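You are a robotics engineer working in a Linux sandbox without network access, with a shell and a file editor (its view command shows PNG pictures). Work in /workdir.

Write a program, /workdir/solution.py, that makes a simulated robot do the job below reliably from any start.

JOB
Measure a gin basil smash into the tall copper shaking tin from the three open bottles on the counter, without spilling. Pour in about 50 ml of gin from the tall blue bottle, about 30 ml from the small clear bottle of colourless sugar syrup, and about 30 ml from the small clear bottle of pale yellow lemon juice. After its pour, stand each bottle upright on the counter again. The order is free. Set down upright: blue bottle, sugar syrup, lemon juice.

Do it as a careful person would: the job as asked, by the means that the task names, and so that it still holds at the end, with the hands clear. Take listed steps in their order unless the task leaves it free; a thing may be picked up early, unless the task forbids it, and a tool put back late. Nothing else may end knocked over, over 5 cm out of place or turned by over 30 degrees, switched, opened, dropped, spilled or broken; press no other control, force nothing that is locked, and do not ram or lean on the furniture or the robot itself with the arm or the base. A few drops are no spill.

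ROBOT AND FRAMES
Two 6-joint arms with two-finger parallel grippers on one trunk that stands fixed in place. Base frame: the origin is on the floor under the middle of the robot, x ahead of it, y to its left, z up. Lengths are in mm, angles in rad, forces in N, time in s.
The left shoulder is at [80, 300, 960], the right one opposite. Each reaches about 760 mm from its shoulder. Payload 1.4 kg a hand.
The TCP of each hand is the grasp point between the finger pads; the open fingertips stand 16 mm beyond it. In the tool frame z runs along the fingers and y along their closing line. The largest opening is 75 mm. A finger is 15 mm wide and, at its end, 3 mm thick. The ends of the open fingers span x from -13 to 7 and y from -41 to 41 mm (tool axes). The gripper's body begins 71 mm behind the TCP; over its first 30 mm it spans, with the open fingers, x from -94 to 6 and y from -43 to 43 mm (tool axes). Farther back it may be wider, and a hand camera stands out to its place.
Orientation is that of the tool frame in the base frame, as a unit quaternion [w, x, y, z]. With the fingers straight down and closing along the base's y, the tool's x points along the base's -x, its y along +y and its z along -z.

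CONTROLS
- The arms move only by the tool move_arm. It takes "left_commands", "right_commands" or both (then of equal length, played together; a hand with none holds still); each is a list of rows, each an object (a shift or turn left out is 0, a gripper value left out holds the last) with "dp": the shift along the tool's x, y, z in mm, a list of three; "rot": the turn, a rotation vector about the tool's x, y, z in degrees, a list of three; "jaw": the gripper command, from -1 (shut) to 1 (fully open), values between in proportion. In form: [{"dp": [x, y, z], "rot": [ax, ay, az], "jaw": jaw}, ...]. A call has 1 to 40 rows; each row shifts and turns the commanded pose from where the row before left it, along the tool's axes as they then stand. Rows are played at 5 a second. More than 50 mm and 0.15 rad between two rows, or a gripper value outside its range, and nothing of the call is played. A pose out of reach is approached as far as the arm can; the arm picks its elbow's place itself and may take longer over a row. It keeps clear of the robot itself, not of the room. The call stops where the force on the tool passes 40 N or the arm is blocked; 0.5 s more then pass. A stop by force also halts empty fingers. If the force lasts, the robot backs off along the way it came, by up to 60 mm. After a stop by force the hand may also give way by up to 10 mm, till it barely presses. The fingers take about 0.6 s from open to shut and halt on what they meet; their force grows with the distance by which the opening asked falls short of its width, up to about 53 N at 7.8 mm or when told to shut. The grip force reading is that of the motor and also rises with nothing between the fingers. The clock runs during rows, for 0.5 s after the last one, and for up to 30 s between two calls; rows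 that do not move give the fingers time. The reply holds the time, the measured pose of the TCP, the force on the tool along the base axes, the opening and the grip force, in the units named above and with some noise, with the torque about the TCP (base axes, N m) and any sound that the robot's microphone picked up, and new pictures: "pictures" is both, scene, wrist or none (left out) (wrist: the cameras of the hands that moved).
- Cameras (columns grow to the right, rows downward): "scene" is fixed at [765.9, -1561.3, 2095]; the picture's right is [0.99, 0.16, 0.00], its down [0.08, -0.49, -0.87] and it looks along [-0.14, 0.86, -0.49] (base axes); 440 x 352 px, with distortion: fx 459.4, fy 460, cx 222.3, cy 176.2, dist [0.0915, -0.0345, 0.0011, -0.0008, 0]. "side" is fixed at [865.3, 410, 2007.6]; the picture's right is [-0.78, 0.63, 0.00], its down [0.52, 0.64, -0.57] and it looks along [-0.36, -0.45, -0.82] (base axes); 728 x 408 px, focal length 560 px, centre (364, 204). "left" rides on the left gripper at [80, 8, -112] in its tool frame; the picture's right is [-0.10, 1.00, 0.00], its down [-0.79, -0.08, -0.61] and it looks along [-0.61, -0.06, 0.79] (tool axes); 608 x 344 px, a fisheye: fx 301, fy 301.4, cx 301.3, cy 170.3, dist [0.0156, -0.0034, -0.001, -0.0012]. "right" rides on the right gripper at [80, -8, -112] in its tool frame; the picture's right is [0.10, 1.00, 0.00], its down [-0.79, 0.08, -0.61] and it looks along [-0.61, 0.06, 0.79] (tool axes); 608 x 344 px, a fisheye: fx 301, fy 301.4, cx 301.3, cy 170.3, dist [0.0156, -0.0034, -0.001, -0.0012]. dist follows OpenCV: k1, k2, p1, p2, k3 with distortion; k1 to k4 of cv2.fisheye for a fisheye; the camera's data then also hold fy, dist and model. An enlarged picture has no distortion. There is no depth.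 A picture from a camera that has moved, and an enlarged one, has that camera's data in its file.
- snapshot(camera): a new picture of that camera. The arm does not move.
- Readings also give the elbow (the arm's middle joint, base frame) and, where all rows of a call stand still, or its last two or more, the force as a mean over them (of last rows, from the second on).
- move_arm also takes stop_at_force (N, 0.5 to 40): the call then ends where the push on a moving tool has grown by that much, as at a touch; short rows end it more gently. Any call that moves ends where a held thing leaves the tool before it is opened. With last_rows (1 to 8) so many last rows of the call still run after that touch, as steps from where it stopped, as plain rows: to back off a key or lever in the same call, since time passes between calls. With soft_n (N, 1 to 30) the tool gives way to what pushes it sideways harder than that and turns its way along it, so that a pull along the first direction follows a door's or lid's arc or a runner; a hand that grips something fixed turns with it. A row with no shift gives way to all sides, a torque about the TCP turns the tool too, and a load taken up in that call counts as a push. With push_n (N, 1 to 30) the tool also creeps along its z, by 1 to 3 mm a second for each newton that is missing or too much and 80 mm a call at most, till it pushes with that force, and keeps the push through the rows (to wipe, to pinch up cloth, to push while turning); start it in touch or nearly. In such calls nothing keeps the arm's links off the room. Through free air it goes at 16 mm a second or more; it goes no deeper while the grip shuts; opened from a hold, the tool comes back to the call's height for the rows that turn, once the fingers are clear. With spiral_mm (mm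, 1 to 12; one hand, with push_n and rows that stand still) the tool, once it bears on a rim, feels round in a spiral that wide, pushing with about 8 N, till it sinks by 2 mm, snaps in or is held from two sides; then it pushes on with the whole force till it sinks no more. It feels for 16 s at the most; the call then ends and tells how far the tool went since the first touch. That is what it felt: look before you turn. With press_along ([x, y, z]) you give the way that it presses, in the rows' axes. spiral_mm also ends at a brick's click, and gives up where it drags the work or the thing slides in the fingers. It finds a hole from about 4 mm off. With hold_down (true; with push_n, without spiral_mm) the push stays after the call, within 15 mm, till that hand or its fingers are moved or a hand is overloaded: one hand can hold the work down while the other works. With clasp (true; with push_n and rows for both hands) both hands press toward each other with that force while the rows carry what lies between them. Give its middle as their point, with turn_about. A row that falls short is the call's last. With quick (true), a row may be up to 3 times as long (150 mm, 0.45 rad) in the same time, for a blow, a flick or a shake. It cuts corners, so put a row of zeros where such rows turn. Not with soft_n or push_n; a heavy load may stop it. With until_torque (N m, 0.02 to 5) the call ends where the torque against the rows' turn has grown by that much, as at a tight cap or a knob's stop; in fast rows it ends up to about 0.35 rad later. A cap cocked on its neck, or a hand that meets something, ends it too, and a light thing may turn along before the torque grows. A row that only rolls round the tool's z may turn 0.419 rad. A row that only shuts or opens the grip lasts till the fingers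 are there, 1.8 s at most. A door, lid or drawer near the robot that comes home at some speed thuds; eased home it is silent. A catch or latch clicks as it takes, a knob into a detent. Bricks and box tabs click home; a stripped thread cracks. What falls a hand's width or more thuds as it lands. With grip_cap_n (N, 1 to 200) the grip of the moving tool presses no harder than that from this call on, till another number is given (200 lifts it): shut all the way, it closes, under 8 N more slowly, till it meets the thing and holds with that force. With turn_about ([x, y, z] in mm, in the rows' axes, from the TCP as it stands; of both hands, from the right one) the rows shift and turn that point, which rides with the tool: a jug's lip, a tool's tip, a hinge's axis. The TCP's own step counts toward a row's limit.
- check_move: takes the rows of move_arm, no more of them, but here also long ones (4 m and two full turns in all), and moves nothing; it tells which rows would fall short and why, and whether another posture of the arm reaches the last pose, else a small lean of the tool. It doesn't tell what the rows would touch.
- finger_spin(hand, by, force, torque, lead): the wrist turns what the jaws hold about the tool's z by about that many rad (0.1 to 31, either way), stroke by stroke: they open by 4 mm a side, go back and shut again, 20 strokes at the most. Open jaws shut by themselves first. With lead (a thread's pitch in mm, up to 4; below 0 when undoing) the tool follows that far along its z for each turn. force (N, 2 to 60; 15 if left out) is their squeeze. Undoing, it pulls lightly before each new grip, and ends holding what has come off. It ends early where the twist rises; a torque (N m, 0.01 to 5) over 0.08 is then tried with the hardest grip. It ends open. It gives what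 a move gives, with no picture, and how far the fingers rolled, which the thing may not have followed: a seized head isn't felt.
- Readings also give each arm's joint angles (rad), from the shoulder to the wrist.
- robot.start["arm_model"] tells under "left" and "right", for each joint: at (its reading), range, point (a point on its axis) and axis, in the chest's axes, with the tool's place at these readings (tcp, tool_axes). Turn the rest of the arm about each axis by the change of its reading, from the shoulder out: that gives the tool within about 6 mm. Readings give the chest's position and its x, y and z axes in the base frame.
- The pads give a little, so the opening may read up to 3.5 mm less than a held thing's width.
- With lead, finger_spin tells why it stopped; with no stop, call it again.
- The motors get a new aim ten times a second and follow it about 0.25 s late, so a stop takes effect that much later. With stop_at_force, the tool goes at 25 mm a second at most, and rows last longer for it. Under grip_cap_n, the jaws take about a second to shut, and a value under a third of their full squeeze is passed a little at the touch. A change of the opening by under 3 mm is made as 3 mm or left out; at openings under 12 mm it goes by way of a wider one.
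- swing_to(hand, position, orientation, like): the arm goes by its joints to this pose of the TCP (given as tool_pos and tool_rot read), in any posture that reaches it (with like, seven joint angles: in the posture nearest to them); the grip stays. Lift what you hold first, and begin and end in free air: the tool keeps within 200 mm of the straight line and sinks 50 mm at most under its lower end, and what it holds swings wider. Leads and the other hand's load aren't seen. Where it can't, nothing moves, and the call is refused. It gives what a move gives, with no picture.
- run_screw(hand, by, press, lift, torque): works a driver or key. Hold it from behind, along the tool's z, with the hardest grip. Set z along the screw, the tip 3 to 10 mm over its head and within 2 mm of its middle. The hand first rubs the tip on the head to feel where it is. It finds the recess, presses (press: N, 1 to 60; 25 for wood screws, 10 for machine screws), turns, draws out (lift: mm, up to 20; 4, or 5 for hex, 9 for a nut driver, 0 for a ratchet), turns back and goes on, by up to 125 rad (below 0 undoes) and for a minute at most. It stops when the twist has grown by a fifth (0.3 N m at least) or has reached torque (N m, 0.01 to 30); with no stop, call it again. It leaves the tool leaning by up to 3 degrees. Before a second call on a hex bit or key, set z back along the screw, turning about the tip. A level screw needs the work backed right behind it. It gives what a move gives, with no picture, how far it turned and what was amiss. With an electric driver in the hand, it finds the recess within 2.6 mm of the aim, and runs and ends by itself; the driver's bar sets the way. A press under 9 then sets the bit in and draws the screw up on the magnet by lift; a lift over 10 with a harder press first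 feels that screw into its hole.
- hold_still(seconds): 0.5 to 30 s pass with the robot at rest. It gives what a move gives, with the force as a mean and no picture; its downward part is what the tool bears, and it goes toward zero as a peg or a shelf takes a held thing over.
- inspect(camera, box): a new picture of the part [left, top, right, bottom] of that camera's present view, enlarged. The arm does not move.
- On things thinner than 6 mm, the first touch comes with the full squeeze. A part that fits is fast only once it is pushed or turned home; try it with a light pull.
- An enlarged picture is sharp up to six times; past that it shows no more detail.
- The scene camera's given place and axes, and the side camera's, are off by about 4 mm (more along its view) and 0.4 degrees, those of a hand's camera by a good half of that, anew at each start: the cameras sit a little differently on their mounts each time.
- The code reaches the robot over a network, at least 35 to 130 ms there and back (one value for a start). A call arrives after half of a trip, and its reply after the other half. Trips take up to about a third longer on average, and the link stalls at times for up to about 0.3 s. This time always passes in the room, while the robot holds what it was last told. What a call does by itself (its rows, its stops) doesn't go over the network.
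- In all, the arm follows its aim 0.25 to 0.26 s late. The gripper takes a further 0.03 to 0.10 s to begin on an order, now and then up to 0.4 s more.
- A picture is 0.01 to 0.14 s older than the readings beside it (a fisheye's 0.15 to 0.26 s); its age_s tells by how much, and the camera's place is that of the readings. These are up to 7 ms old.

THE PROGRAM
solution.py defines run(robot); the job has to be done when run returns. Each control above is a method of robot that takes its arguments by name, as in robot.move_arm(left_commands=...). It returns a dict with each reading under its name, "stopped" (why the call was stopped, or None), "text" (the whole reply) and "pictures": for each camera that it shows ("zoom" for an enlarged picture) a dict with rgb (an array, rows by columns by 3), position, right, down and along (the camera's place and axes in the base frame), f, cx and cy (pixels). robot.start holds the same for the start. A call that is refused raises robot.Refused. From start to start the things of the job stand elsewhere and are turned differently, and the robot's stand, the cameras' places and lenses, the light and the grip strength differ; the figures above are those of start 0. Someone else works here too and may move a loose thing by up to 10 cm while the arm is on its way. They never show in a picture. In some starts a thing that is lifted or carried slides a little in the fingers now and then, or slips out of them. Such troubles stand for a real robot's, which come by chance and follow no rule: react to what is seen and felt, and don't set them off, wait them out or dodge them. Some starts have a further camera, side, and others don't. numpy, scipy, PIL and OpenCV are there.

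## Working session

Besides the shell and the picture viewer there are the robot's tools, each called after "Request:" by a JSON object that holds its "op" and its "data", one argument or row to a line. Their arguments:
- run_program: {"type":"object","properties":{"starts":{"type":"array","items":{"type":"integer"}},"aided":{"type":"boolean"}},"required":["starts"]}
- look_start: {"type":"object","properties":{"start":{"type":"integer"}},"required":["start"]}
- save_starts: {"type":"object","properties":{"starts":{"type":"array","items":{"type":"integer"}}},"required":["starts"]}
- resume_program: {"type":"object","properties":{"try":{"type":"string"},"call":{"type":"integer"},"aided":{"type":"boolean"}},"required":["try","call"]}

Start 0 reads:
t: 0.0
left_tool_pos: [306.4, 300.3, 1033.1]
left_tool_rot: [0.003, 0.0, 1.0, -0.003]
left_contact_force: [-0.2, 0.1, -0.6]
left_moment: [-0.03, -0.03, -0.03]
left_finger_gap: 74.9
left_grasp_force: 0.0
left_joint angles: [-0.005, 0.084, 0.0, 1.525, 1.527, 1.564, -0.005]
left_elbow: [102.2, 300.0, 1223.0]
right_tool_pos: [234.9, -460.1, 1034.0]
right_tool_rot: [-0.005, 0.003, 1.0, 0.003]
right_contact_force: [0.4, -0.6, -0.6]
right_moment: [0.02, 0.02, 0.0]
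right_finger_gap: 74.9
right_grasp_force: 0.0
right_joint angles: [-0.632, 0.026, 0.0, 1.587, 1.541, 1.573, -0.625]
right_elbow: [82.0, -315.8, 1224.1]
chest position: [0.1, -0.1, 960.1]
chest axes: [[1.0, 0.0, 0.0], [0.0, 1.0, 0.0], [0.0, 0.0, 1.0]]
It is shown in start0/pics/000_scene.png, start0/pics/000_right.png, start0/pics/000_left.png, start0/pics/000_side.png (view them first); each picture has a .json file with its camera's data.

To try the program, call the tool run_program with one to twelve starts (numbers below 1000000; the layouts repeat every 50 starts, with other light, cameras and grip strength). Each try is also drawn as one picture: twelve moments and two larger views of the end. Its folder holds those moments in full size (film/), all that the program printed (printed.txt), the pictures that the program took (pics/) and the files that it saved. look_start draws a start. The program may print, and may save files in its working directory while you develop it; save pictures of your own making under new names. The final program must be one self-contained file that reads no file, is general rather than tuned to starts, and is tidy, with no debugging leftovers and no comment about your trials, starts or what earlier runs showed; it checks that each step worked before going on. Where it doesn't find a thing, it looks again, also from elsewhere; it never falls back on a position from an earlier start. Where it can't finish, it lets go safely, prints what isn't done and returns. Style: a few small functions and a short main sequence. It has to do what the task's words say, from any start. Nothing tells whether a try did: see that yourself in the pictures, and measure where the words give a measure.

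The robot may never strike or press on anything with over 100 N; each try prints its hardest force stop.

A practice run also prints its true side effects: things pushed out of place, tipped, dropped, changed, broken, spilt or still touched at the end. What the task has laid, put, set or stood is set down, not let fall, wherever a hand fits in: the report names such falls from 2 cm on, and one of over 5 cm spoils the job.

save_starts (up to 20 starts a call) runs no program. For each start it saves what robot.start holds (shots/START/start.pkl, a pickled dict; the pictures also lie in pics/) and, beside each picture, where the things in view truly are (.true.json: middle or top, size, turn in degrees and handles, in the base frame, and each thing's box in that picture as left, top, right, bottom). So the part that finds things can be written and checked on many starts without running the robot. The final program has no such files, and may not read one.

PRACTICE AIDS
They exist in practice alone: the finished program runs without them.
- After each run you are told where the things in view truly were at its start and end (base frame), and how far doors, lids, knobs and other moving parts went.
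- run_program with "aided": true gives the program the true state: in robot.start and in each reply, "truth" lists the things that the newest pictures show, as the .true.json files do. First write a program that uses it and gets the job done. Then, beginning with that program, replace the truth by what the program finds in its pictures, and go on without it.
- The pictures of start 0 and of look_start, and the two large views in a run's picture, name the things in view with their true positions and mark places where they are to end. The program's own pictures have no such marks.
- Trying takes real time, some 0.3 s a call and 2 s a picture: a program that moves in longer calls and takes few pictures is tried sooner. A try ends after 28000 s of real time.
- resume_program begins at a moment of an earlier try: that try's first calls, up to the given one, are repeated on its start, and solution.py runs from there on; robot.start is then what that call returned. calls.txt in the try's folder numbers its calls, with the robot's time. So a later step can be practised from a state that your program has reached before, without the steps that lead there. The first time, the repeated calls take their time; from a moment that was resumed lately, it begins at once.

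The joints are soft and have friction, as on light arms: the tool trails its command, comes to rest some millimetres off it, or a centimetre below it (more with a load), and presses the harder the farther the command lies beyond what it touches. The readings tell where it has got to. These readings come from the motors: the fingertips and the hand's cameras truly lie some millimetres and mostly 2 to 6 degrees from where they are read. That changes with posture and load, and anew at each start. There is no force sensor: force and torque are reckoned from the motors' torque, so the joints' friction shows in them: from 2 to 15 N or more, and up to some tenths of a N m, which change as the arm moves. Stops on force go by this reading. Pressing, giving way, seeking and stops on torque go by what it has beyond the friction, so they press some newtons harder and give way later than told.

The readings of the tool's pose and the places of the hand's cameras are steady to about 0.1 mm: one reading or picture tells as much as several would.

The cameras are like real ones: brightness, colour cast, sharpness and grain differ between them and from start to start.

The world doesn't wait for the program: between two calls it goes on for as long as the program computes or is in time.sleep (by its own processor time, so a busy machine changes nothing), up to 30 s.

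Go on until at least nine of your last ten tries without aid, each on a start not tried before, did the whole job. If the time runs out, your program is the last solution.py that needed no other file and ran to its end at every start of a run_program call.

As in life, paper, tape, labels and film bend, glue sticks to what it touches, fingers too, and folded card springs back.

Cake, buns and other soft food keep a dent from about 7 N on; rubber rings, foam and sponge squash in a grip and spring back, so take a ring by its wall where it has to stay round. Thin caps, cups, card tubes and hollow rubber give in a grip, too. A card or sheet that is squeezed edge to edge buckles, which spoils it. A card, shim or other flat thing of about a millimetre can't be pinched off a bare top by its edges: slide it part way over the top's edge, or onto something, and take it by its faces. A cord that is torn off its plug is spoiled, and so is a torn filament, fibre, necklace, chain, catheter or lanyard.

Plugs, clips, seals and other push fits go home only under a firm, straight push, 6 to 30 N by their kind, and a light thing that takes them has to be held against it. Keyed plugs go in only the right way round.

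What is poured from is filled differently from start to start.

```bash
cd /workdir; ls -laR . | head -60; for f in start0/pics/*.json; do echo $f; cat $f; echo; done; nproc; free -g; python3 -c "import cv2, scipy, numpy, sys; print(cv2.__version__, scipy.__version__, numpy.__version__, sys.version)"; pip list 2>/dev/null
```

```text
.:
total 16
drwxr-xr-x  4 agent agent 4096 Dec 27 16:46 .
drwxr-xr-x 22 root  root  4096 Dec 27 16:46 ..
drwxr-xr-x  2 agent agent 4096 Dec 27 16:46 pics
drwxr-xr-x  3 agent agent 4096 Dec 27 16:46 start0

./pics:
total 8
drwxr-xr-x 2 agent agent 4096 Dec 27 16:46 .
drwxr-xr-x 4 agent agent 4096 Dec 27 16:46 ..

./start0:
total 12
drwxr-xr-x 3 agent agent 4096 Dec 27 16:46 .
drwxr-xr-x 4 agent agent 4096 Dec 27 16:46 ..
drwxr-xr-x 2 agent agent 4096 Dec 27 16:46 pics

./start0/pics:
total 1264
drwxr-xr-x 2 agent agent   4096 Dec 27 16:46 .
drwxr-xr-x 3 agent agent   4096 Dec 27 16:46 ..
-rw-r--r-- 1 agent agent    274 Jan  1  1970 000_left.json
-rw-r--r-- 1 agent agent 309106 Jan  1  1970 000_left.png
-rw-r--r-- 1 agent agent    274 Jan  1  1970 000_right.json
-rw-r--r-- 1 agent agent 305864 Jan  1  1970 000_right.png
-rw-r--r-- 1 agent agent    276 Jan  1  1970 000_scene.json
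-rw-r--r-- 1 agent agent 208428 Jan  1  1970 000_scene.png
-rw-r--r-- 1 agent agent    195 Jan  1  1970 000_side.json
-rw-r--r-- 1 agent agent 440760 Jan  1  1970 000_side.png
start0/pics/000_left.json
{"position": [225.8, 308.8, 1144.7], "right": [0.0973, 0.9953, -0.0075], "down": [0.7832, -0.0719, 0.6175], "along": [0.614, -0.0659, -0.7866], "f": 301.0, "cx": 301.3, "cy": 170.3, "fy": 301.4, "dist": [0.0156, -0.0034, -0.001, -0.0012], "model": "fisheye", "age_s": 0.191}
start0/pics/000_right.json
{"position": [156.0, -468.6, 1146.2], "right": [-0.0905, 0.9958, 0.0044], "down": [0.7941, 0.0694, 0.6038], "along": [0.6011, 0.0581, -0.7971], "f": 301.0, "cx": 301.3, "cy": 170.3, "fy": 301.4, "dist": [0.0156, -0.0034, -0.001, -0.0012], "model": "fisheye", "age_s": 0.244}
start0/pics/000_scene.json
{"position": [765.9, -1561.3, 2095.0], "right": [0.9867, 0.1624, 0.0], "down": [0.0799, -0.4857, -0.8705], "along": [-0.1413, 0.8589, -0.4922], "f": 459.4, "cx": 222.3, "cy": 176.2, "fy": 460.0, "dist": [0.0915, -0.0345, 0.0011, -0.0008, 0], "model": "radial", "age_s": 0.078}
start0/pics/000_side.json
{"position": [865.3, 410.0, 2007.6], "right": [-0.776, 0.6307, 0.0], "down": [0.5166, 0.6356, -0.5737], "along": [-0.3618, -0.4452, -0.8191], "f": 560.5, "cx": 364.0, "cy": 204.0, "age_s": 0.095}
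2
               total        used        free      shared  buff/cache   available
Mem:               3           0           3           0           0           3
Swap:              0           0           0
4.12.0 1.16.1 2.3.5 3.13.15 (main, Aug  5 2026, 12:25:43) [GCC 15.3.0]
```

View /workdir/start0/pics/000_scene.png

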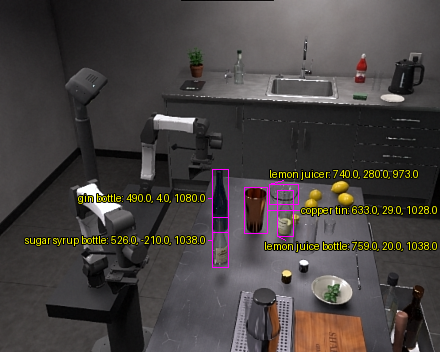

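View /workdir/start0/pics/000_right.png

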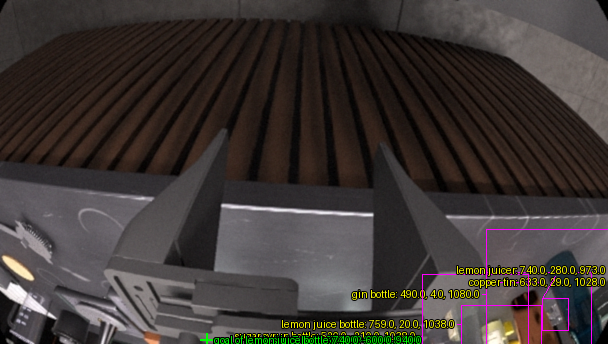

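View /workdir/start0/pics/000_left.png

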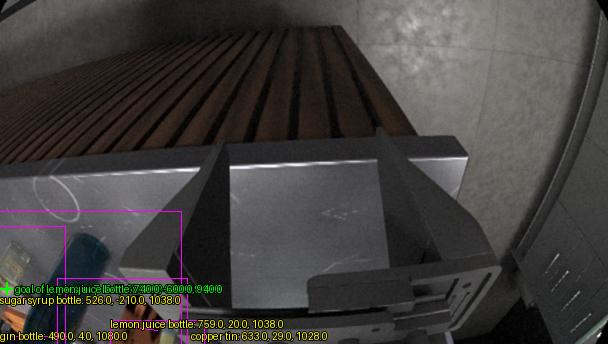

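View /workdir/start0/pics/000_side.png

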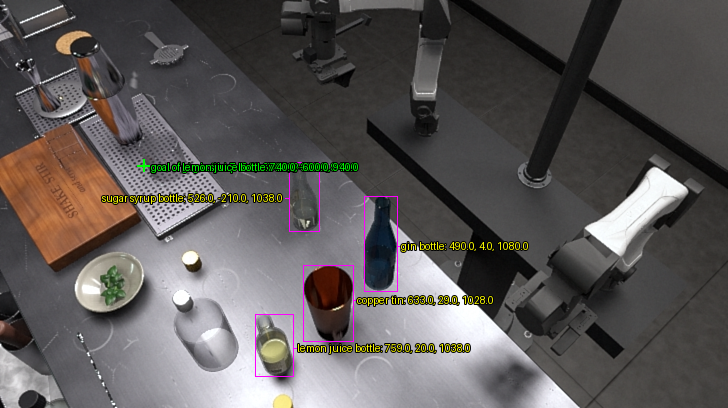

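Request:
{"op": "save_starts", "data": {
  "starts": [0,1,2,3,4,5,6,7,8,9,10,11,12,13,14,15,16,17,18,19]
}}

```text
shots/0: start.pkl, pics/000_scene.true.json, pics/000_right.true.json, pics/000_left.true.json, pics/000_side.true.json
shots/1: start.pkl, pics/000_scene.true.json, pics/000_right.true.json, pics/000_left.true.json, pics/000_side.true.json
shots/2: start.pkl, pics/000_scene.true.json, pics/000_right.true.json, pics/000_left.true.json, pics/000_side.true.json
shots/3: start.pkl, pics/000_scene.true.json, pics/000_right.true.json, pics/000_left.true.json, pics/000_side.true.json
shots/4: start.pkl, pics/000_scene.true.json, pics/000_right.true.json, pics/000_left.true.json, pics/000_side.true.json
shots/5: start.pkl, pics/000_scene.true.json, pics/000_right.true.json, pics/000_left.true.json, pics/000_side.true.json
shots/6: start.pkl, pics/000_scene.true.json, pics/000_right.true.json, pics/000_left.true.json, pics/000_side.true.json
shots/7: start.pkl, pics/000_scene.true.json, pics/000_right.true.json, pics/000_left.true.json, pics/000_side.true.json
shots/8: start.pkl, pics/000_scene.true.json, pics/000_right.true.json, pics/000_left.true.json, pics/000_side.true.json
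shots/9: start.pkl, pics/000_scene.true.json, pics/000_right.true.json, pics/000_left.true.json, pics/000_side.true.json
shots/10: start.pkl, pics/000_scene.true.json, pics/000_right.true.json, pics/000_left.true.json, pics/000_side.true.json
shots/11: start.pkl, pics/000_scene.true.json, pics/000_right.true.json, pics/000_left.true.json, pics/000_side.true.json
shots/12: start.pkl, pics/000_scene.true.json, pics/000_right.true.json, pics/000_left.true.json, pics/000_side.true.json
shots/13: start.pkl, pics/000_scene.true.json, pics/000_right.true.json, pics/000_left.true.json, pics/000_side.true.json
shots/14: start.pkl, pics/000_scene.true.json, pics/000_right.true.json, pics/000_left.true.json, pics/000_side.true.json
shots/15: start.pkl, pics/000_scene.true.json, pics/000_right.true.json, pics/000_left.true.json, pics/000_side.true.json
shots/16: start.pkl, pics/000_scene.true.json, pics/000_right.true.json, pics/000_left.true.json, pics/000_side.true.json
shots/17: start.pkl, pics/000_scene.true.json, pics/000_right.true.json, pics/000_left.true.json, pics/000_side.true.json
shots/18: start.pkl, pics/000_scene.true.json, pics/000_right.true.json, pics/000_left.true.json, pics/000_side.true.json
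shots/19: start.pkl, pics/000_scene.true.json, pics/000_right.true.json, pics/000_left.true.json, pics/000_side.true.json
```

```bash
cd /workdir; ls -R shots/0; for f in shots/0/pics/*.true.json; do echo $f; cat $f; echo; done; python3 -c "
import pickle
d=pickle.load(open('shots/0/start.pkl','rb'))
for k,v in d.items():
    if k=='pictures':
        for c,p in v.items(): print(c,{a:(b if a!='rgb' else b.shape) for a,b in p.items()})
    else: print(k,repr(v))
"
```

```text
shots/0:
pics
start.pkl

shots/0/pics:
000_left.json
000_left.png
000_left.true.json
000_right.json
000_right.png
000_right.true.json
000_scene.json
000_scene.png
000_scene.true.json
000_side.json
000_side.png
000_side.true.json
shots/0/pics/000_left.true.json
{"time_s": 0.0, "things": [{"name": "gin bottle", "centre": [490.0, 4.0, 1080.0], "size": [65.0, 65.0, 281.0], "yaw": -100.0, "tilt": 0, "foot_top_z": [940.0, 1221.0], "box": [-42, 211, 181, 495]}, {"name": "copper tin", "centre": [633.0, 29.0, 1028.0], "size": [88.0, 84.0, 175.0], "yaw": -15.0, "tilt": 0, "foot_top_z": [940.0, 1115.0], "box": [57, 278, 187, 425]}, {"name": "mixing counter", "top": [740.0, -600.0, 940.0], "size": [1960.0, 700.0], "yaw": -90.0}, {"name": "sugar syrup bottle", "centre": [526.0, -210.0, 1038.0], "size": [58.0, 58.0, 197.0], "yaw": 37.0, "tilt": 0, "foot_top_z": [940.0, 1137.0], "box": [-40, 226, 65, 378]}, {"name": "lemon juice bottle", "centre": [759.0, 20.0, 1038.0], "size": [58.0, 58.0, 197.0], "yaw": -31.0, "tilt": 0, "foot_top_z": [940.0, 1137.0], "box": [110, 320, 204, 444]}, {"name": "lemon juicer", "centre": [740.0, 280.0, 973.0], "size": [132.0, 132.0, 66.0], "yaw": -90.0, "tilt": 0, "foot_top_z": [940.0, 1006.0]}]}
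shots/0/pics/000_right.true.json
{"time_s": 0.0, "things": [{"name": "gin bottle", "centre": [490.0, 4.0, 1080.0], "size": [65.0, 65.0, 281.0], "yaw": -100.0, "tilt": 0, "foot_top_z": [940.0, 1221.0], "box": [486, 229, 642, 448]}, {"name": "copper tin", "centre": [633.0, 29.0, 1028.0], "size": [88.0, 84.0, 175.0], "yaw": -15.0, "tilt": 0, "foot_top_z": [940.0, 1115.0], "box": [486, 272, 591, 395]}, {"name": "mixing counter", "top": [740.0, -600.0, 940.0], "size": [1960.0, 700.0], "yaw": -90.0}, {"name": "sugar syrup bottle", "centre": [526.0, -210.0, 1038.0], "size": [58.0, 58.0, 197.0], "yaw": 37.0, "tilt": 0, "foot_top_z": [940.0, 1137.0], "box": [422, 274, 528, 422]}, {"name": "lemon juice bottle", "centre": [759.0, 20.0, 1038.0], "size": [58.0, 58.0, 197.0], "yaw": -31.0, "tilt": 0, "foot_top_z": [940.0, 1137.0], "box": [461, 305, 541, 413]}, {"name": "lemon juicer", "centre": [740.0, 280.0, 973.0], "size": [132.0, 132.0, 66.0], "yaw": -90.0, "tilt": 0, "foot_top_z": [940.0, 1006.0], "box": [542, 298, 568, 330]}]}
shots/0/pics/000_scene.true.json
{"time_s": 0.0, "things": [{"name": "gin bottle", "centre": [490.0, 4.0, 1080.0], "size": [65.0, 65.0, 281.0], "yaw": -100.0, "tilt": 0, "foot_top_z": [940.0, 1221.0], "box": [212, 169, 228, 232]}, {"name": "copper tin", "centre": [633.0, 29.0, 1028.0], "size": [88.0, 84.0, 175.0], "yaw": -15.0, "tilt": 0, "foot_top_z": [940.0, 1115.0], "box": [244, 187, 267, 233]}, {"name": "mixing counter", "top": [740.0, -600.0, 940.0], "size": [1960.0, 700.0], "yaw": -90.0}, {"name": "sugar syrup bottle", "centre": [526.0, -210.0, 1038.0], "size": [58.0, 58.0, 197.0], "yaw": 37.0, "tilt": 0, "foot_top_z": [940.0, 1137.0], "box": [212, 217, 228, 267]}, {"name": "lemon juice bottle", "centre": [759.0, 20.0, 1038.0], "size": [58.0, 58.0, 197.0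], "yaw": -31.0, "tilt": 0, "foot_top_z": [940.0, 1137.0], "box": [277, 190, 293, 236]}, {"name": "lemon juicer", "centre": [740.0, 280.0, 973.0], "size": [132.0, 132.0, 66.0], "yaw": -90.0, "tilt": 0, "foot_top_z": [940.0, 1006.0], "box": [269, 184, 298, 204]}]}
shots/0/pics/000_side.true.json
{"time_s": 0.0, "things": [{"name": "gin bottle", "centre": [490.0, 4.0, 1080.0], "size": [65.0, 65.0, 281.0], "yaw": -100.0, "tilt": 0, "foot_top_z": [940.0, 1221.0], "box": [364, 196, 397, 291]}, {"name": "copper tin", "centre": [633.0, 29.0, 1028.0], "size": [88.0, 84.0, 175.0], "yaw": -15.0, "tilt": 0, "foot_top_z": [940.0, 1115.0], "box": [303, 265, 353, 341]}, {"name": "mixing counter", "top": [740.0, -600.0, 940.0], "size": [1960.0, 700.0], "yaw": -90.0}, {"name": "sugar syrup bottle", "centre": [526.0, -210.0, 1038.0], "size": [58.0, 58.0, 197.0], "yaw": 37.0, "tilt": 0, "foot_top_z": [940.0, 1137.0], "box": [289, 162, 319, 231]}, {"name": "lemon juice bottle", "centre": [759.0, 20.0, 1038.0], "size": [58.0, 58.0, 197.0], "yaw": -31.0, "tilt": 0, "foot_top_z": [940.0, 1137.0], "box": [255, 314, 293, 376]}, {"name": "lemon juicer", "centre": [740.0, 280.0, 973.0], "size": [132.0, 132.0, 66.0], "yaw": -90.0, "tilt": 0, "foot_top_z": [940.0, 1006.0]}]}
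stopped None
text 't: 0.0\nleft_tool_pos: [306.4, 300.3, 1033.1]\nleft_tool_rot: [0.003, 0.0, 1.0, -0.003]\nleft_contact_force: [-0.2, 0.1, -0.6]\nleft_moment: [-0.03, -0.03, -0.03]\nleft_finger_gap: 74.9\nleft_grasp_force: 0.0\nleft_joint angles: [-0.005, 0.084, 0.0, 1.525, 1.527, 1.564, -0.005]\nleft_elbow: [102.2, 300.0, 1223.0]\nright_tool_pos: [234.9, -460.1, 1034.0]\nright_tool_rot: [-0.005, 0.003, 1.0, 0.003]\nright_contact_force: [0.4, -0.6, -0.6]\nright_moment: [0.02, 0.02, 0.0]\nright_finger_gap: 74.9\nright_grasp_force: 0.0\nright_joint angles: [-0.632, 0.026, 0.0, 1.587, 1.541, 1.573, -0.625]\nright_elbow: [82.0, -315.8, 1224.1]\nchest position: [0.1, -0.1, 960.1]\nchest axes: [[1.0, 0.0, 0.0], [0.0, 1.0, 0.0], [0.0, 0.0, 1.0]]'
t 0.0
left_tool_pos [306.4, 300.3, 1033.1]
left_tool_rot [0.003, 0.0, 1.0, -0.003]
left_contact_force [-0.2, 0.1, -0.6]
left_moment [-0.03, -0.03, -0.03]
left_finger_gap 74.9
left_grasp_force 0.0
left_joint angles [-0.005, 0.084, 0.0, 1.525, 1.527, 1.564, -0.005]
left_elbow [102.2, 300.0, 1223.0]
right_tool_pos [234.9, -460.1, 1034.0]
right_tool_rot [-0.005, 0.003, 1.0, 0.003]
right_contact_force [0.4, -0.6, -0.6]
right_moment [0.02, 0.02, 0.0]
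right_finger_gap 74.9
right_grasp_force 0.0
right_joint angles [-0.632, 0.026, 0.0, 1.587, 1.541, 1.573, -0.625]
right_elbow [82.0, -315.8, 1224.1]
chest position [0.1, -0.1, 960.1]
chest axes [[1.0, 0.0, 0.0], [0.0, 1.0, 0.0], [0.0, 0.0, 1.0]]
scene {'position': array([  765.9, -1561.3,  2095. ]), 'right': array([0.9867, 0.1624, 0.    ]), 'down': array([ 0.0799, -0.4857, -0.8705]), 'along': array([-0.1413,  0.8589, -0.4922]), 'f': 459.4, 'cx': 222.3, 'cy': 176.2, 'fy': 460.0, 'dist': array([ 0.0915, -0.0345,  0.0011, -0.0008,  0.    ]), 'model': 'radial', 'age_s': 0.078, 'rgb': (352, 440, 3)}
right {'position': array([ 156. , -468.6, 1146.2]), 'right': array([-0.0905,  0.9958,  0.0044]), 'down': array([0.7941, 0.0694, 0.6038]), 'along': array([ 0.6011,  0.0581, -0.7971]), 'f': 301.0, 'cx': 301.3, 'cy': 170.3, 'fy': 301.4, 'dist': array([ 0.0156, -0.0034, -0.001 , -0.0012]), 'model': 'fisheye', 'age_s': 0.244, 'rgb': (344, 608, 3)}
left {'position': array([ 225.8,  308.8, 1144.7]), 'right': array([ 0.0973,  0.9953, -0.0075]), 'down': array([ 0.7832, -0.0719,  0.6175]), 'along': array([ 0.614 , -0.0659, -0.7866]), 'f': 301.0, 'cx': 301.3, 'cy': 170.3, 'fy': 301.4, 'dist': array([ 0.0156, -0.0034, -0.001 , -0.0012]), 'model': 'fisheye', 'age_s': 0.191, 'rgb': (344, 608, 3)}
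side {'position': array([ 865.3,  410. , 2007.6]), 'right': array([-0.776 ,  0.6307,  0.    ]), 'down': array([ 0.5166,  0.6356, -0.5737]), 'along': array([-0.3618, -0.4452, -0.8191]), 'f': 560.5, 'cx': 364.0, 'cy': 204.0, 'age_s': 0.095, 'rgb': (408, 728, 3)}
arm_model {'left': {'at': [-0.00506, 0.0836, 0.0, 1.52507, 1.52716, 1.56399, -0.00454], 'range': [[-2.58309, 3.01942], [-1.53589, 2.05949], [0.0, 0.0], [0.03491, 3.05433], [-1.53589, 1.53589], [0.03491, 3.10669], [-2.05949, 2.05949]], 'point': [[60.0, 300.0, -40.9], [80.0, 300.1, 0.0], [80.0, 300.1, 0.0], [102.1, 300.2, 263.1], [349.2, 301.5, 313.8], [389.1, 301.7, 240.0], [349.8, 301.3, 204.5]], 'axis': [[0.0, 0.0, -1.0], [-0.0051, 1.0, 0.0], [0.0, 0.0, 0.0], [-0.0051, 1.0, 0.0], [-0.0051, 1.0, 0.0], [1.0, 0.0051, 0.0057], [-0.0057, 0.0068, 1.0]], 'slides': [False, False, False, False, False, False, False], 'tcp': [306.5, 300.3, 73.2], 'tool_axes': [[-1.0, -0.0005, -0.0057], [-0.0005, 1.0, -0.0068], [0.0057, -0.0068, -1.0]]}, 'right': {'at': [-0.63129, 0.02583, 0.0, 1.58581, 1.54147, 1.57324, -0.62465], 'range': [[-2.58309, 3.01942], [-1.53589, 2.05949], [0.0, 0.0], [0.03491, 3.05433], [-1.53589, 1.53589], [0.03491, 3.10669], [-2.05949, 2.05949]], 'point': [[60.0, -300.0, -40.9], [76.2, -311.8, 0.0], [76.2, -311.8, 0.0], [81.7, -315.8, 263.9], [281.3, -461.7, 313.8], [312.5, -484.6, 239.4], [280.2, -461.1, 204.6]], 'axis': [[0.0, 0.0, 1.0], [0.5902, 0.8073, 0.0], [0.0, 0.0, 0.0], [0.5902, 0.8073, 0.0], [0.5902, 0.8073, 0.0], [-0.8072, 0.5901, 0.0115], [-0.0107, 0.0048, -0.9999]], 'slides': [False, False, False, False, False, False, False], 'tcp': [234.8, -460.2, 74.0], 'tool_axes': [[-0.9999, 0.0066, 0.0108], [0.0066, 1.0, 0.0048], [-0.0107, 0.0048, -0.9999]]}}
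```

Request:
{"op": "save_starts", "data": {
  "starts": [20,21,22,23,24,25,26,27,28,29,30,31,32,33,34,35,36,37,38,39]
}}

```text
shots/20: start.pkl, pics/000_scene.true.json, pics/000_right.true.json, pics/000_left.true.json, pics/000_side.true.json
shots/21: start.pkl, pics/000_scene.true.json, pics/000_right.true.json, pics/000_left.true.json, pics/000_side.true.json
shots/22: start.pkl, pics/000_scene.true.json, pics/000_right.true.json, pics/000_left.true.json, pics/000_side.true.json
shots/23: start.pkl, pics/000_scene.true.json, pics/000_right.true.json, pics/000_left.true.json, pics/000_side.true.json
shots/24: start.pkl, pics/000_scene.true.json, pics/000_right.true.json, pics/000_left.true.json, pics/000_side.true.json
shots/25: start.pkl, pics/000_scene.true.json, pics/000_right.true.json, pics/000_left.true.json, pics/000_side.true.json
shots/26: start.pkl, pics/000_scene.true.json, pics/000_right.true.json, pics/000_left.true.json, pics/000_side.true.json
shots/27: start.pkl, pics/000_scene.true.json, pics/000_right.true.json, pics/000_left.true.json, pics/000_side.true.json
shots/28: start.pkl, pics/000_scene.true.json, pics/000_right.true.json, pics/000_left.true.json, pics/000_side.true.json
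shots/29: start.pkl, pics/000_scene.true.json, pics/000_right.true.json, pics/000_left.true.json, pics/000_side.true.json
shots/30: start.pkl, pics/000_scene.true.json, pics/000_right.true.json, pics/000_left.true.json, pics/000_side.true.json
shots/31: start.pkl, pics/000_scene.true.json, pics/000_right.true.json, pics/000_left.true.json, pics/000_side.true.json
shots/32: start.pkl, pics/000_scene.true.json, pics/000_right.true.json, pics/000_left.true.json, pics/000_side.true.json
shots/33: start.pkl, pics/000_scene.true.json, pics/000_right.true.json, pics/000_left.true.json, pics/000_side.true.json
shots/34: start.pkl, pics/000_scene.true.json, pics/000_right.true.json, pics/000_left.true.json, pics/000_side.true.json
shots/35: start.pkl, pics/000_scene.true.json, pics/000_right.true.json, pics/000_left.true.json, pics/000_side.true.json
shots/36: start.pkl, pics/000_scene.true.json, pics/000_right.true.json, pics/000_left.true.json, pics/000_side.true.json
shots/37: start.pkl, pics/000_scene.true.json, pics/000_right.true.json, pics/000_left.true.json, pics/000_side.true.json
shots/38: start.pkl, pics/000_scene.true.json, pics/000_right.true.json, pics/000_left.true.json, pics/000_side.true.json
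shots/39: start.pkl, pics/000_scene.true.json, pics/000_right.true.json, pics/000_left.true.json, pics/000_side.true.json
```

```bash
cd /workdir; cat > tab.py <<'E'
import pickle, json, glob, numpy as np
for s in range(40):
    d=pickle.load(open(f'shots/{s}/start.pkl','rb'))
    T={}
    for f in glob.glob(f'shots/{s}/pics/*.true.json'):
        for t in json.load(open(f))['things']: T[t['name']]=t
    def c(n):
        t=T.get(n)
        if t is None: return 'none'
        p=t.get('centre',t.get('top'))
        return f"{p[0]:4.0f},{p[1]:5.0f} {t['size'][0]:.0f}x{t['size'][-1]:.0f}"
    print(s,'G',c('gin bottle'),'T',c('copper tin'),'S',c('sugar syrup bottle'),'L',c('lemon juice bottle'),'C',T['mixing counter']['top'],T['mixing counter']['yaw'],[k for k in T if k not in('gin bottle','copper tin','sugar syrup bottle','lemon juice bottle','mixing counter')])
for s in range(40):
    d=pickle.load(open(f'shots/{s}/start.pkl','rb'))
    P=d['pictures']
    print(s,d['chest position'],d['left_tool_pos'],d['right_tool_pos'],P['scene']['position'],P['scene']['f'],P['scene']['rgb'].shape[:2],P['side']['position'] if 'side' in P else None,P['side']['f'] if 'side' in P else None, P['left']['f'],P['left']['rgb'].shape[:2])
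E
python3 tab.py
```

```text
0 G  490,    4 65x281 T  633,   29 88x175 S  526, -210 58x197 L  759,   20 58x197 C [740.0, -600.0, 940.0] -90.0 ['lemon juicer']
1 G  465, -115 65x281 T  594,  -28 88x175 S  526, -280 58x197 L  575,  296 58x197 C [690.0, -500.0, 940.0] -90.0 ['lemon juicer', 'double rocks glass', 'spring strainer']
2 G  478,  -34 65x281 T  686,   64 88x175 S  510, -162 58x197 L  546,  211 58x197 C [740.0, -500.0, 940.0] -90.0 ['lemon juicer']Traceback (most recent call last):
  File "/workdir/tab.py", line 12, in <module>
    print(s,'G',c('gin bottle'),'T',c('copper tin'),'S',c('sugar syrup bottle'),'L',c('lemon juice bottle'),'C',T['mixing counter']['top'],T['mixing counter']['yaw'],[k for k in T if k not in('gin bottle','copper tin','sugar syrup bottle','lemon juice bottle','mixing counter')])
                                                                                                                ~^^^^^^^^^^^^^^^^^^
KeyError: 'mixing counter'
```

```bash
cd /workdir; sed -i "s/'C',T\['mixing counter'\]\['top'\],T\['mixing counter'\]\['yaw'\],/[(k,v['top'],v['yaw'],v['size']) for k,v in T.items() if 'top' in v],T['gin bottle']['foot_top_z'],/" tab.py; python3 tab.py
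```

```text
0 G  490,    4 65x281 T  633,   29 88x175 S  526, -210 58x197 L  759,   20 58x197 [('mixing counter', [740.0, -600.0, 940.0], -90.0, [1960.0, 700.0])] [940.0, 1221.0] ['lemon juicer']
1 G  465, -115 65x281 T  594,  -28 88x175 S  526, -280 58x197 L  575,  296 58x197 [('mixing counter', [690.0, -500.0, 940.0], -90.0, [1960.0, 700.0])] [940.0, 1221.0] ['lemon juicer', 'double rocks glass', 'spring strainer']
2 G  478,  -34 65x281 T  686,   64 88x175 S  510, -162 58x197 L  546,  211 58x197 [('mixing counter', [740.0, -500.0, 940.0], -90.0, [1960.0, 700.0])] [940.0, 1221.0] ['lemon juicer']
3 G  416,  -59 65x281 T  579,   87 88x175 S  590, -219 58x197 L  526,  282 58x197 [] [940.0, 1221.0] ['lemon juicer', 'double rocks glass', 'spring strainer']
4 G  447,  -38 65x281 T  592,   89 88x175 S  679,  -82 58x197 L  680,  205 58x197 [] [940.0, 1221.0] ['spring strainer']
5 G  477,   47 65x281 T  648,  -35 88x175 S  509, -143 58x197 L  639,  215 58x197 [] [940.0, 1221.0] ['lemon juicer']
6 G  417,   98 65x281 T  716,  -72 88x175 S  532, -237 58x197 L  689,  102 58x197 [('mixing counter', [740.0, -500.0, 940.0], -90.0, [1960.0, 700.0])] [940.0, 1221.0] ['lemon juicer']
7 G  479,  122 65x281 T  608,   32 88x175 S  514, -119 58x197 L  657,  150 58x197 [('mixing counter', [740.0, -450.0, 940.0], -90.0, [1960.0, 700.0])] [940.0, 1221.0] ['spring strainer']
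8 G  481, -104 65x281 T  694,   23 88x175 S  672, -153 58x197 L  572,  129 58x197 [('mixing counter', [740.0, -500.0, 940.0], -90.0, [1960.0, 700.0])] [940.0, 1221.0] ['lemon juicer']
9 G  455,   76 65x281 T  687,   64 88x175 S  529, -129 58x197 L  623,  249 58x197 [] [940.0, 1221.0] ['spring strainer']
10 G  557,  -58 65x281 T  568,   61 88x175 S  594, -167 58x197 L  627,  199 58x197 [] [940.0, 1221.0] ['spring strainer', 'lemon juicer', 'double rocks glass', 'shaker tin']
11 G  436,   -9 65x281 T  591,   21 88x175 S  494, -117 58x197 L  474,  210 58x197 [('mixing counter', [690.0, -500.0, 940.0], -90.0, [1960.0, 700.0]), ('drip grate', [668.0, -485.0, 962.0], -90.0, [380.0, 150.0])] [940.0, 1221.0] ['lemon juicer', 'double rocks glass', 'spring strainer', 'drip grate']
12 G  472, -117 65x281 T  717,   38 88x175 S  620, -103 58x197 L  646,  199 58x197 [('mixing counter', [740.0, -550.0, 940.0], -90.0, [1960.0, 700.0])] [940.0, 1221.0] ['lemon juicer']
13 G  424, -193 65x281 T  453,   -8 88x175 S  612, -198 58x197 L  539,  165 58x197 [('mixing counter', [690.0, -550.0, 940.0], -90.0, [1960.0, 700.0]), ('drip grate', [668.0, -535.0, 962.0], -90.0, [380.0, 150.0])] [940.0, 1221.0] ['double rocks glass', 'drip grate']
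14 G  587,   -9 65x281 T  712,  -22 88x175 S  579, -196 58x197 L  562,  227 58x197 [('mixing counter', [740.0, -500.0, 940.0], -90.0, [1960.0, 700.0])] [940.0, 1221.0] ['lemon juicer']
15 G  460,  -75 65x281 T  662,  -85 88x175 S  459, -287 58x197 L  541,   88 58x197 [('mixing counter', [690.0, -550.0, 940.0], -90.0, [1960.0, 700.0])] [940.0, 1221.0] ['lemon juicer', 'double rocks glass']
16 G  417,  -51 65x281 T  679,  -61 88x175 S  428, -186 58x197 L  623,  169 58x197 [('mixing counter', [690.0, -550.0, 940.0], -90.0, [1960.0, 700.0]), ('drip grate', [668.0, -535.0, 962.0], -90.0, [380.0, 150.0])] [940.0, 1221.0] ['lemon juicer', 'double rocks glass', 'drip grate']
17 G  434,  -60 65x281 T  571, -119 88x175 S  732, -194 58x197 L  732,  109 58x197 [] [940.0, 1221.0] ['lemon juicer']
18 G  475,   68 65x281 T  632,   58 88x175 S  672,  -76 58x197 L  563,  194 58x197 [] [940.0, 1221.0] ['lemon juicer']
19 G  463, -119 65x281 T  725,   47 88x175 S  695,  -64 58x197 L  635,  259 58x197 [] [940.0, 1221.0] ['lemon juicer']
20 G  475,  -93 65x281 T  608, -116 88x175 S  547, -259 58x197 L  690,  173 58x197 [('mixing counter', [740.0, -500.0, 940.0], -90.0, [1960.0, 700.0])] [940.0, 1221.0] ['lemon juicer']
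21 G  366,  187 65x281 T  672,  140 88x175 S  611,  -46 58x197 L  471,  236 58x197 [('mixing counter', [690.0, -350.0, 940.0], -90.0, [1960.0, 700.0])] [940.0, 1221.0] ['spring strainer', 'shaker tin']
22 G  476,  -60 65x281 T  664,    1 88x175 S  578, -117 58x197 L  501,  178 58x197 [('mixing counter', [740.0, -450.0, 940.0], -90.0, [1960.0, 700.0])] [940.0, 1221.0] ['spring strainer']
23 G  487,    4 65x281 T  632,  -84 88x175 S  641, -173 58x197 L  691,  198 58x197 [('mixing counter', [740.0, -500.0, 940.0], -90.0, [1960.0, 700.0])] [940.0, 1221.0] ['lemon juicer']
24 G  483,  122 65x281 T  672,    4 88x175 S  513, -137 58x197 L  553,  225 58x197 [] [940.0, 1221.0] ['spring strainer', 'double rocks glass']
25 G  458,  -24 65x281 T  615,   70 88x175 S  585,  -68 58x197 L  664,  265 58x197 [] [940.0, 1221.0] ['lemon juicer']
26 G  533, -105 65x281 T  659,   32 88x175 S  662, -153 58x197 L  552,   26 58x197 [('mixing counter', [740.0, -550.0, 940.0], -90.0, [1960.0, 700.0])] [940.0, 1221.0] ['lemon juicer']
27 G  453,   78 65x281 T  652,  -49 88x175 S  528, -211 58x197 L  578,  244 58x197 [('mixing counter', [740.0, -500.0, 940.0], -90.0, [1960.0, 700.0])] [940.0, 1221.0] ['lemon juicer']
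28 G  460,  -48 65x281 T  634,   25 88x175 S  502, -225 58x197 L  577,  196 58x197 [('mixing counter', [740.0, -500.0, 940.0], -90.0, [1960.0, 700.0])] [940.0, 1221.0] ['lemon juicer']
29 G  547,    8 65x281 T  674,  -48 88x175 S  595, -163 58x197 L  574,  192 58x197 [('mixing counter', [740.0, -500.0, 940.0], -90.0, [1960.0, 700.0])] [940.0, 1221.0] []
30 G  442,  -80 65x281 T  663,  -51 88x175 S  653, -196 58x197 L  552,  103 58x197 [('mixing counter', [690.0, -550.0, 940.0], -90.0, [1960.0, 700.0]), ('drip grate', [668.0, -535.0, 962.0], -90.0, [380.0, 150.0])] [940.0, 1221.0] ['lemon juicer', 'double rocks glass', 'drip grate']
31 G  448, -148 65x281 T  640,  -75 88x175 S  661, -269 58x197 L  603,  183 58x197 [('mixing counter', [740.0, -600.0, 940.0], -90.0, [1960.0, 700.0])] [940.0, 1221.0] ['lemon juicer']
32 G  428,  -56 65x281 T  695,   14 88x175 S  530, -202 58x197 L  635,  130 58x197 [('mixing counter', [740.0, -500.0, 940.0], -90.0, [1960.0, 700.0])] [940.0, 1221.0] ['lemon juicer']
33 G  499,   34 65x281 T  726, -107 88x175 S  515, -196 58x197 L  596,  199 58x197 [] [940.0, 1221.0] ['lemon juicer']
34 G  391,  -90 65x281 T  680,  -81 88x175 S  520, -255 58x197 L  609,   64 58x197 [('mixing counter', [690.0, -550.0, 940.0], -90.0, [1960.0, 700.0]), ('drip grate', [668.0, -535.0, 962.0], -90.0, [380.0, 150.0])] [940.0, 1221.0] ['lemon juicer', 'double rocks glass', 'drip grate']
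35 G  487,  128 65x281 T  665,  -55 88x175 S  453,  -86 58x197 L  540,  237 58x197 [] [940.0, 1221.0] ['lemon juicer', 'double rocks glass', 'spring strainer']
36 G  416,   80 65x281 T  655,   18 88x175 S  625, -129 58x197 L  715,  162 58x197 [('mixing counter', [740.0, -500.0, 940.0], -90.0, [1960.0, 700.0])] [940.0, 1221.0] ['lemon juicer']
37 G  487,   46 65x281 T  663,  -20 88x175 S  577, -230 58x197 L  499,  145 58x197 [] [940.0, 1221.0] ['lemon juicer']
38 G  409,  -74 65x281 T  655,  -52 88x175 S  502, -306 58x197 L  554,  130 58x197 [] [940.0, 1221.0] ['lemon juicer']
39 G  432,   64 65x281 T  677,   65 88x175 S  529, -253 58x197 L  609,  317 58x197 [('mixing counter', [690.0, -450.0, 940.0], -90.0, [1960.0, 700.0])] [940.0, 1221.0] ['spring strainer', 'lemon juicer', 'double rocks glass', 'shaker tin']
0 [0.1, -0.1, 960.1] [306.4, 300.3, 1033.1] [234.9, -460.1, 1034.0] [  765.9 -1561.3  2095. ] 459.4 (352, 440) [ 865.3  410.  2007.6] 560.5 301.0 (344, 608)
1 [-0.0, 0.0, 960.1] [306.2, 301.6, 1033.2] [236.8, -462.3, 1034.1] [ 875.1 1342.2 2063.7] 459.4 (352, 440) [ 658.9  661.2 2285.7] 560.5 301.0 (344, 608)
2 [0.1, -0.1, 960.2] [306.0, 300.1, 1032.3] [236.6, -463.2, 1035.0] [  88.3 -691.6 1852.8] 290.2 (352, 440) [1076.1  338.9 1852.8] 560.5 301.0 (344, 608)
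3 [-0.2, 0.0, 960.1] [307.0, 301.4, 1033.3] [236.2, -462.9, 1034.5] [ 326.1 -796.8 1818.4] 459.4 (352, 440) [1015.1 -133.1 1930.9] 560.5 301.0 (344, 608)
4 [0.1, -0.1, 960.1] [303.1, 299.8, 1032.3] [236.7, -463.1, 1034.6] [ 950.8 -550.  1894.6] 459.4 (352, 440) [ 703.8  552.6 1894.4] 560.5 301.0 (344, 608)
5 [-0.0, 0.1, 960.1] [306.3, 299.8, 1033.4] [235.3, -462.0, 1034.0] [ -24.7  368.5 1916.6] 435.4 (352, 440) [ 912.4 -496.1 1973.3] 560.5 301.0 (344, 608)
6 [0.1, 0.0, 959.8] [306.6, 300.1, 1033.6] [239.7, -464.2, 1034.8] [ 104.1 -711.3 1836.2] 308.8 (352, 440) [1051.5 -413.9 1900.7] 560.5 301.0 (344, 608)
7 [0.0, -0.1, 960.0] [305.4, 298.0, 1033.1] [236.6, -463.2, 1034.5] [  11.4 -986.2 2043.2] 436.6 (352, 440) [ 802.4  615.3 2271.3] 560.5 301.0 (344, 608)
8 [-0.1, -0.0, 960.1] [306.1, 299.9, 1033.7] [237.2, -462.8, 1034.6] [ 547.8 -859.2 1796.9] 459.4 (352, 440) [1050.   561.2 2235.1] 560.5 301.0 (344, 608)
9 [0.1, 0.2, 960.1] [305.1, 299.9, 1033.3] [236.6, -463.7, 1034.7] [ 728.4 -817.8 1773.8] 459.4 (352, 440) [-222.4  696.2 2014.3] 560.5 301.0 (344, 608)
10 [-0.0, -0.0, 960.0] [303.1, 300.7, 1032.5] [236.9, -462.3, 1034.3] [ 269.3 -793.8 1832.1] 459.4 (352, 440) [1038.3 -523.9 1832. ] 560.5 301.0 (344, 608)
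11 [0.1, 0.2, 959.9] [305.5, 302.6, 1033.3] [236.5, -462.8, 1034.6] [-111.8 -652.3 1747.9] 303.3 (352, 440) [ 955.7 -580.1 1797. ] 560.5 301.0 (344, 608)
12 [-0.0, -0.0, 960.0] [305.8, 297.9, 1033.5] [239.6, -465.5, 1035.0] [ 426.6 -693.8 1969.2] 459.4 (352, 440) [ 801.4  460.3 1969. ] 560.5 301.0 (344, 608)
13 [0.0, -0.0, 960.0] [235.6, 458.9, 1035.1] [236.9, -462.1, 1034.3] [ 298.3  818.9 1804.7] 459.4 (352, 440) [ -81.4 -656.4 1804.6] 401.9 301.0 (344, 608)
14 [-0.1, -0.1, 960.1] [305.6, 300.1, 1033.1] [237.0, -463.4, 1034.9] [1176.6 -122.5 1923.9] 459.4 (352, 440) [ 974.6  887.  1987.7] 560.5 301.0 (344, 608)
15 [0.1, 0.0, 960.0] [305.0, 299.8, 1033.1] [236.8, -463.0, 1034.6] [1019.4 -389.5 1940.9] 459.4 (352, 440) [ 938.7  294.5 1966.5] 560.5 301.0 (344, 608)
16 [0.0, -0.0, 960.0] [306.4, 300.7, 1032.9] [236.8, -463.3, 1034.7] [ 716.  -814.6 1751.9] 459.4 (352, 440) [ 113.  -798.1 1734.9] 384.3 301.0 (344, 608)
17 [0.1, -0.0, 959.9] [305.4, 300.3, 1033.3] [238.7, -460.5, 1034.3] [ 356.1  681.5 1796.6] 459.4 (352, 440) [ 794.  -591.6 1976.3] 560.5 301.0 (344, 608)
18 [0.1, 0.1, 959.9] [309.7, 301.9, 1033.6] [236.6, -463.2, 1034.8] [1052.3 -629.4 1735.8] 459.4 (352, 440) [ 746.5  660.3 1757.3] 560.5 301.0 (344, 608)
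19 [0.2, 0.0, 960.0] [306.2, 300.9, 1033.0] [236.7, -462.4, 1034.4] [1053.5 -366.7 1969.5] 459.4 (352, 440) [ 447.7 -667.7 2002.9] 560.5 301.0 (344, 608)
20 [-0.0, -0.1, 959.9] [306.5, 299.0, 1033.1] [237.3, -462.0, 1034.5] [  61.4 -684.4 1844.4] 322.6 (352, 440) [ 115.   483.9 1914.2] 409.8 301.0 (344, 608)
21 [0.0, -0.2, 959.9] [305.9, 299.8, 1033.2] [236.6, -462.9, 1034.3] [ 685.9 -832.3 1731.5] 385.0 (352, 440) [ 944.3  377.3 1861.9] 560.5 301.0 (344, 608)
22 [0.0, -0.2, 959.9] [306.3, 300.3, 1033.3] [236.6, -463.0, 1034.7] [1139.6   27.4 1912.6] 459.4 (352, 440) [  83.  -629.4 1912.5] 367.9 301.0 (344, 608)
23 [0.1, 0.2, 960.1] [305.3, 300.0, 1033.0] [237.5, -462.2, 1034.3] [1050.7 -586.5 1814. ] 459.4 (352, 440) [1016.4  516.9 2269.4] 560.5 301.0 (344, 608)
24 [0.1, -0.1, 960.0] [306.1, 300.4, 1031.1] [255.6, -479.9, 1032.2] [1119.6  204.6 1858.8] 459.4 (352, 440) [ 690.8 -573.8 2006.2] 560.5 301.0 (344, 608)
25 [0.0, -0.2, 960.0] [306.8, 300.4, 1033.2] [236.4, -463.1, 1034.4] [ 405.  -644.3 1992.3] 459.4 (352, 440) [ 282.1  460.  1990. ] 560.5 301.0 (344, 608)
26 [0.1, -0.1, 960.0] [305.4, 299.8, 1032.8] [236.2, -463.2, 1034.6] [ -56.2 -526.9 1889.3] 459.4 (352, 440) [1000.6  364.8 1889.1] 560.5 301.0 (344, 608)
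27 [0.2, 0.2, 960.0] [306.7, 302.1, 1033.2] [236.5, -462.5, 1034.6] [ 1571.6 -1026.   2092. ] 459.4 (352, 440) [ 522.8 -892.  1716.7] 560.5 301.0 (344, 608)
28 [-0.0, 0.0, 960.0] [306.1, 300.2, 1032.7] [236.5, -463.1, 1034.5] [ 342.   470.2 1997.3] 459.4 (352, 440) [ 5.0000e-01 -7.4900e+02  1.7304e+03] 370.2 301.0 (344, 608)
29 [0.1, -0.1, 960.3] [303.2, 300.0, 1032.9] [236.1, -462.4, 1034.0] [ 143.2 -682.3 1907.3] 459.4 (352, 440) [1148.2   96.5 1907.2] 560.5 301.0 (344, 608)
30 [-0.0, -0.1, 959.8] [308.2, 300.3, 1032.8] [236.4, -461.8, 1034.1] [  68.7 -528.8 1978.9] 310.0 (352, 440) [ 847.9  362.8 1978.9] 560.5 301.0 (344, 608)
31 [0.0, -0.0, 960.0] [306.3, 298.3, 1033.0] [236.2, -462.7, 1034.1] [   7.9 -669.  1831.6] 308.3 (352, 440) [ -359.7 -1155.9  2268.8] 560.5 301.0 (344, 608)
32 [0.1, 0.1, 959.9] [305.6, 300.0, 1033.5] [234.4, -460.4, 1034.7] [  12.  -616.6 1888. ] 290.0 (352, 440) [ 627.3  444.  2010. ] 560.5 301.0 (344, 608)
33 [-0.2, 0.1, 960.0] [309.0, 301.3, 1033.0] [237.6, -461.9, 1034.3] [ 265.2  720.9 1721.8] 433.6 (352, 440) [ 751.9 -878.3 1721.8] 560.5 301.0 (344, 608)
34 [0.1, 0.0, 959.9] [306.1, 300.6, 1032.4] [236.5, -463.3, 1034.5] [  -8.3 -660.3 1821.5] 306.6 (352, 440) [1024.5  254.2 1886.3] 560.5 301.0 (344, 608)
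35 [0.1, 0.2, 960.0] [306.2, 301.0, 1033.0] [236.2, -462.5, 1034.1] [1041.7 -970.6 1986.9] 459.4 (352, 440) [ 677.3  955.8 1986.8] 560.5 301.0 (344, 608)
36 [0.0, -0.0, 960.0] [306.2, 300.2, 1033.1] [237.2, -462.0, 1034.5] [  52.6 -558.4 1942.9] 295.9 (352, 440) [1021.   578.4 2202.5] 560.5 301.0 (344, 608)
37 [0.0, -0.1, 959.8] [305.2, 300.0, 1033.0] [237.5, -461.4, 1034.0] [1114.4 -463.4 1833. ] 459.4 (352, 440) [ 230.9  907.2 2049.8] 560.5 301.0 (344, 608)
38 [-0.1, 0.0, 960.0] [305.8, 299.6, 1033.0] [236.9, -461.8, 1033.8] [ 872.7 -680.6 1814.1] 459.4 (352, 440) [ 764.3  460.  1929. ] 560.5 301.0 (344, 608)
39 [-0.0, 0.2, 960.1] [305.3, 301.2, 1032.6] [236.2, -463.0, 1034.7] [1173.8 -450.5 1753.8] 398.4 (352, 440) [ 739.8  455.7 2009.7] 491.6 301.0 (344, 608)
```

```bash
cd /workdir; mkdir -p v; cat > mont.py <<'E'
import pickle, numpy as np, cv2
def mont(ims,nc):
    h=max(i.shape[0] for i in ims); w=max(i.shape[1] for i in ims)
    nr=(len(ims)+nc-1)//nc
    M=np.zeros((nr*h,nc*w,3),np.uint8)
    for k,i in enumerate(ims):
        M[k//nc*h:k//nc*h+i.shape[0],k%nc*w:k%nc*w+i.shape[1]]=i
    return M
if __name__=='__main__':
    D=[pickle.load(open(f'shots/{s}/start.pkl','rb')) for s in range(40)]
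    cv2.imwrite('v/a.png',mont([d['pictures']['scene']['rgb'][...,::-1] for d in D[1:13]],4))
    cv2.imwrite('v/b.png',mont([d['pictures']['side']['rgb'][...,::-1] for d in D[1:7]],2))
E
python3 mont.py
```

```text
(no output)
```

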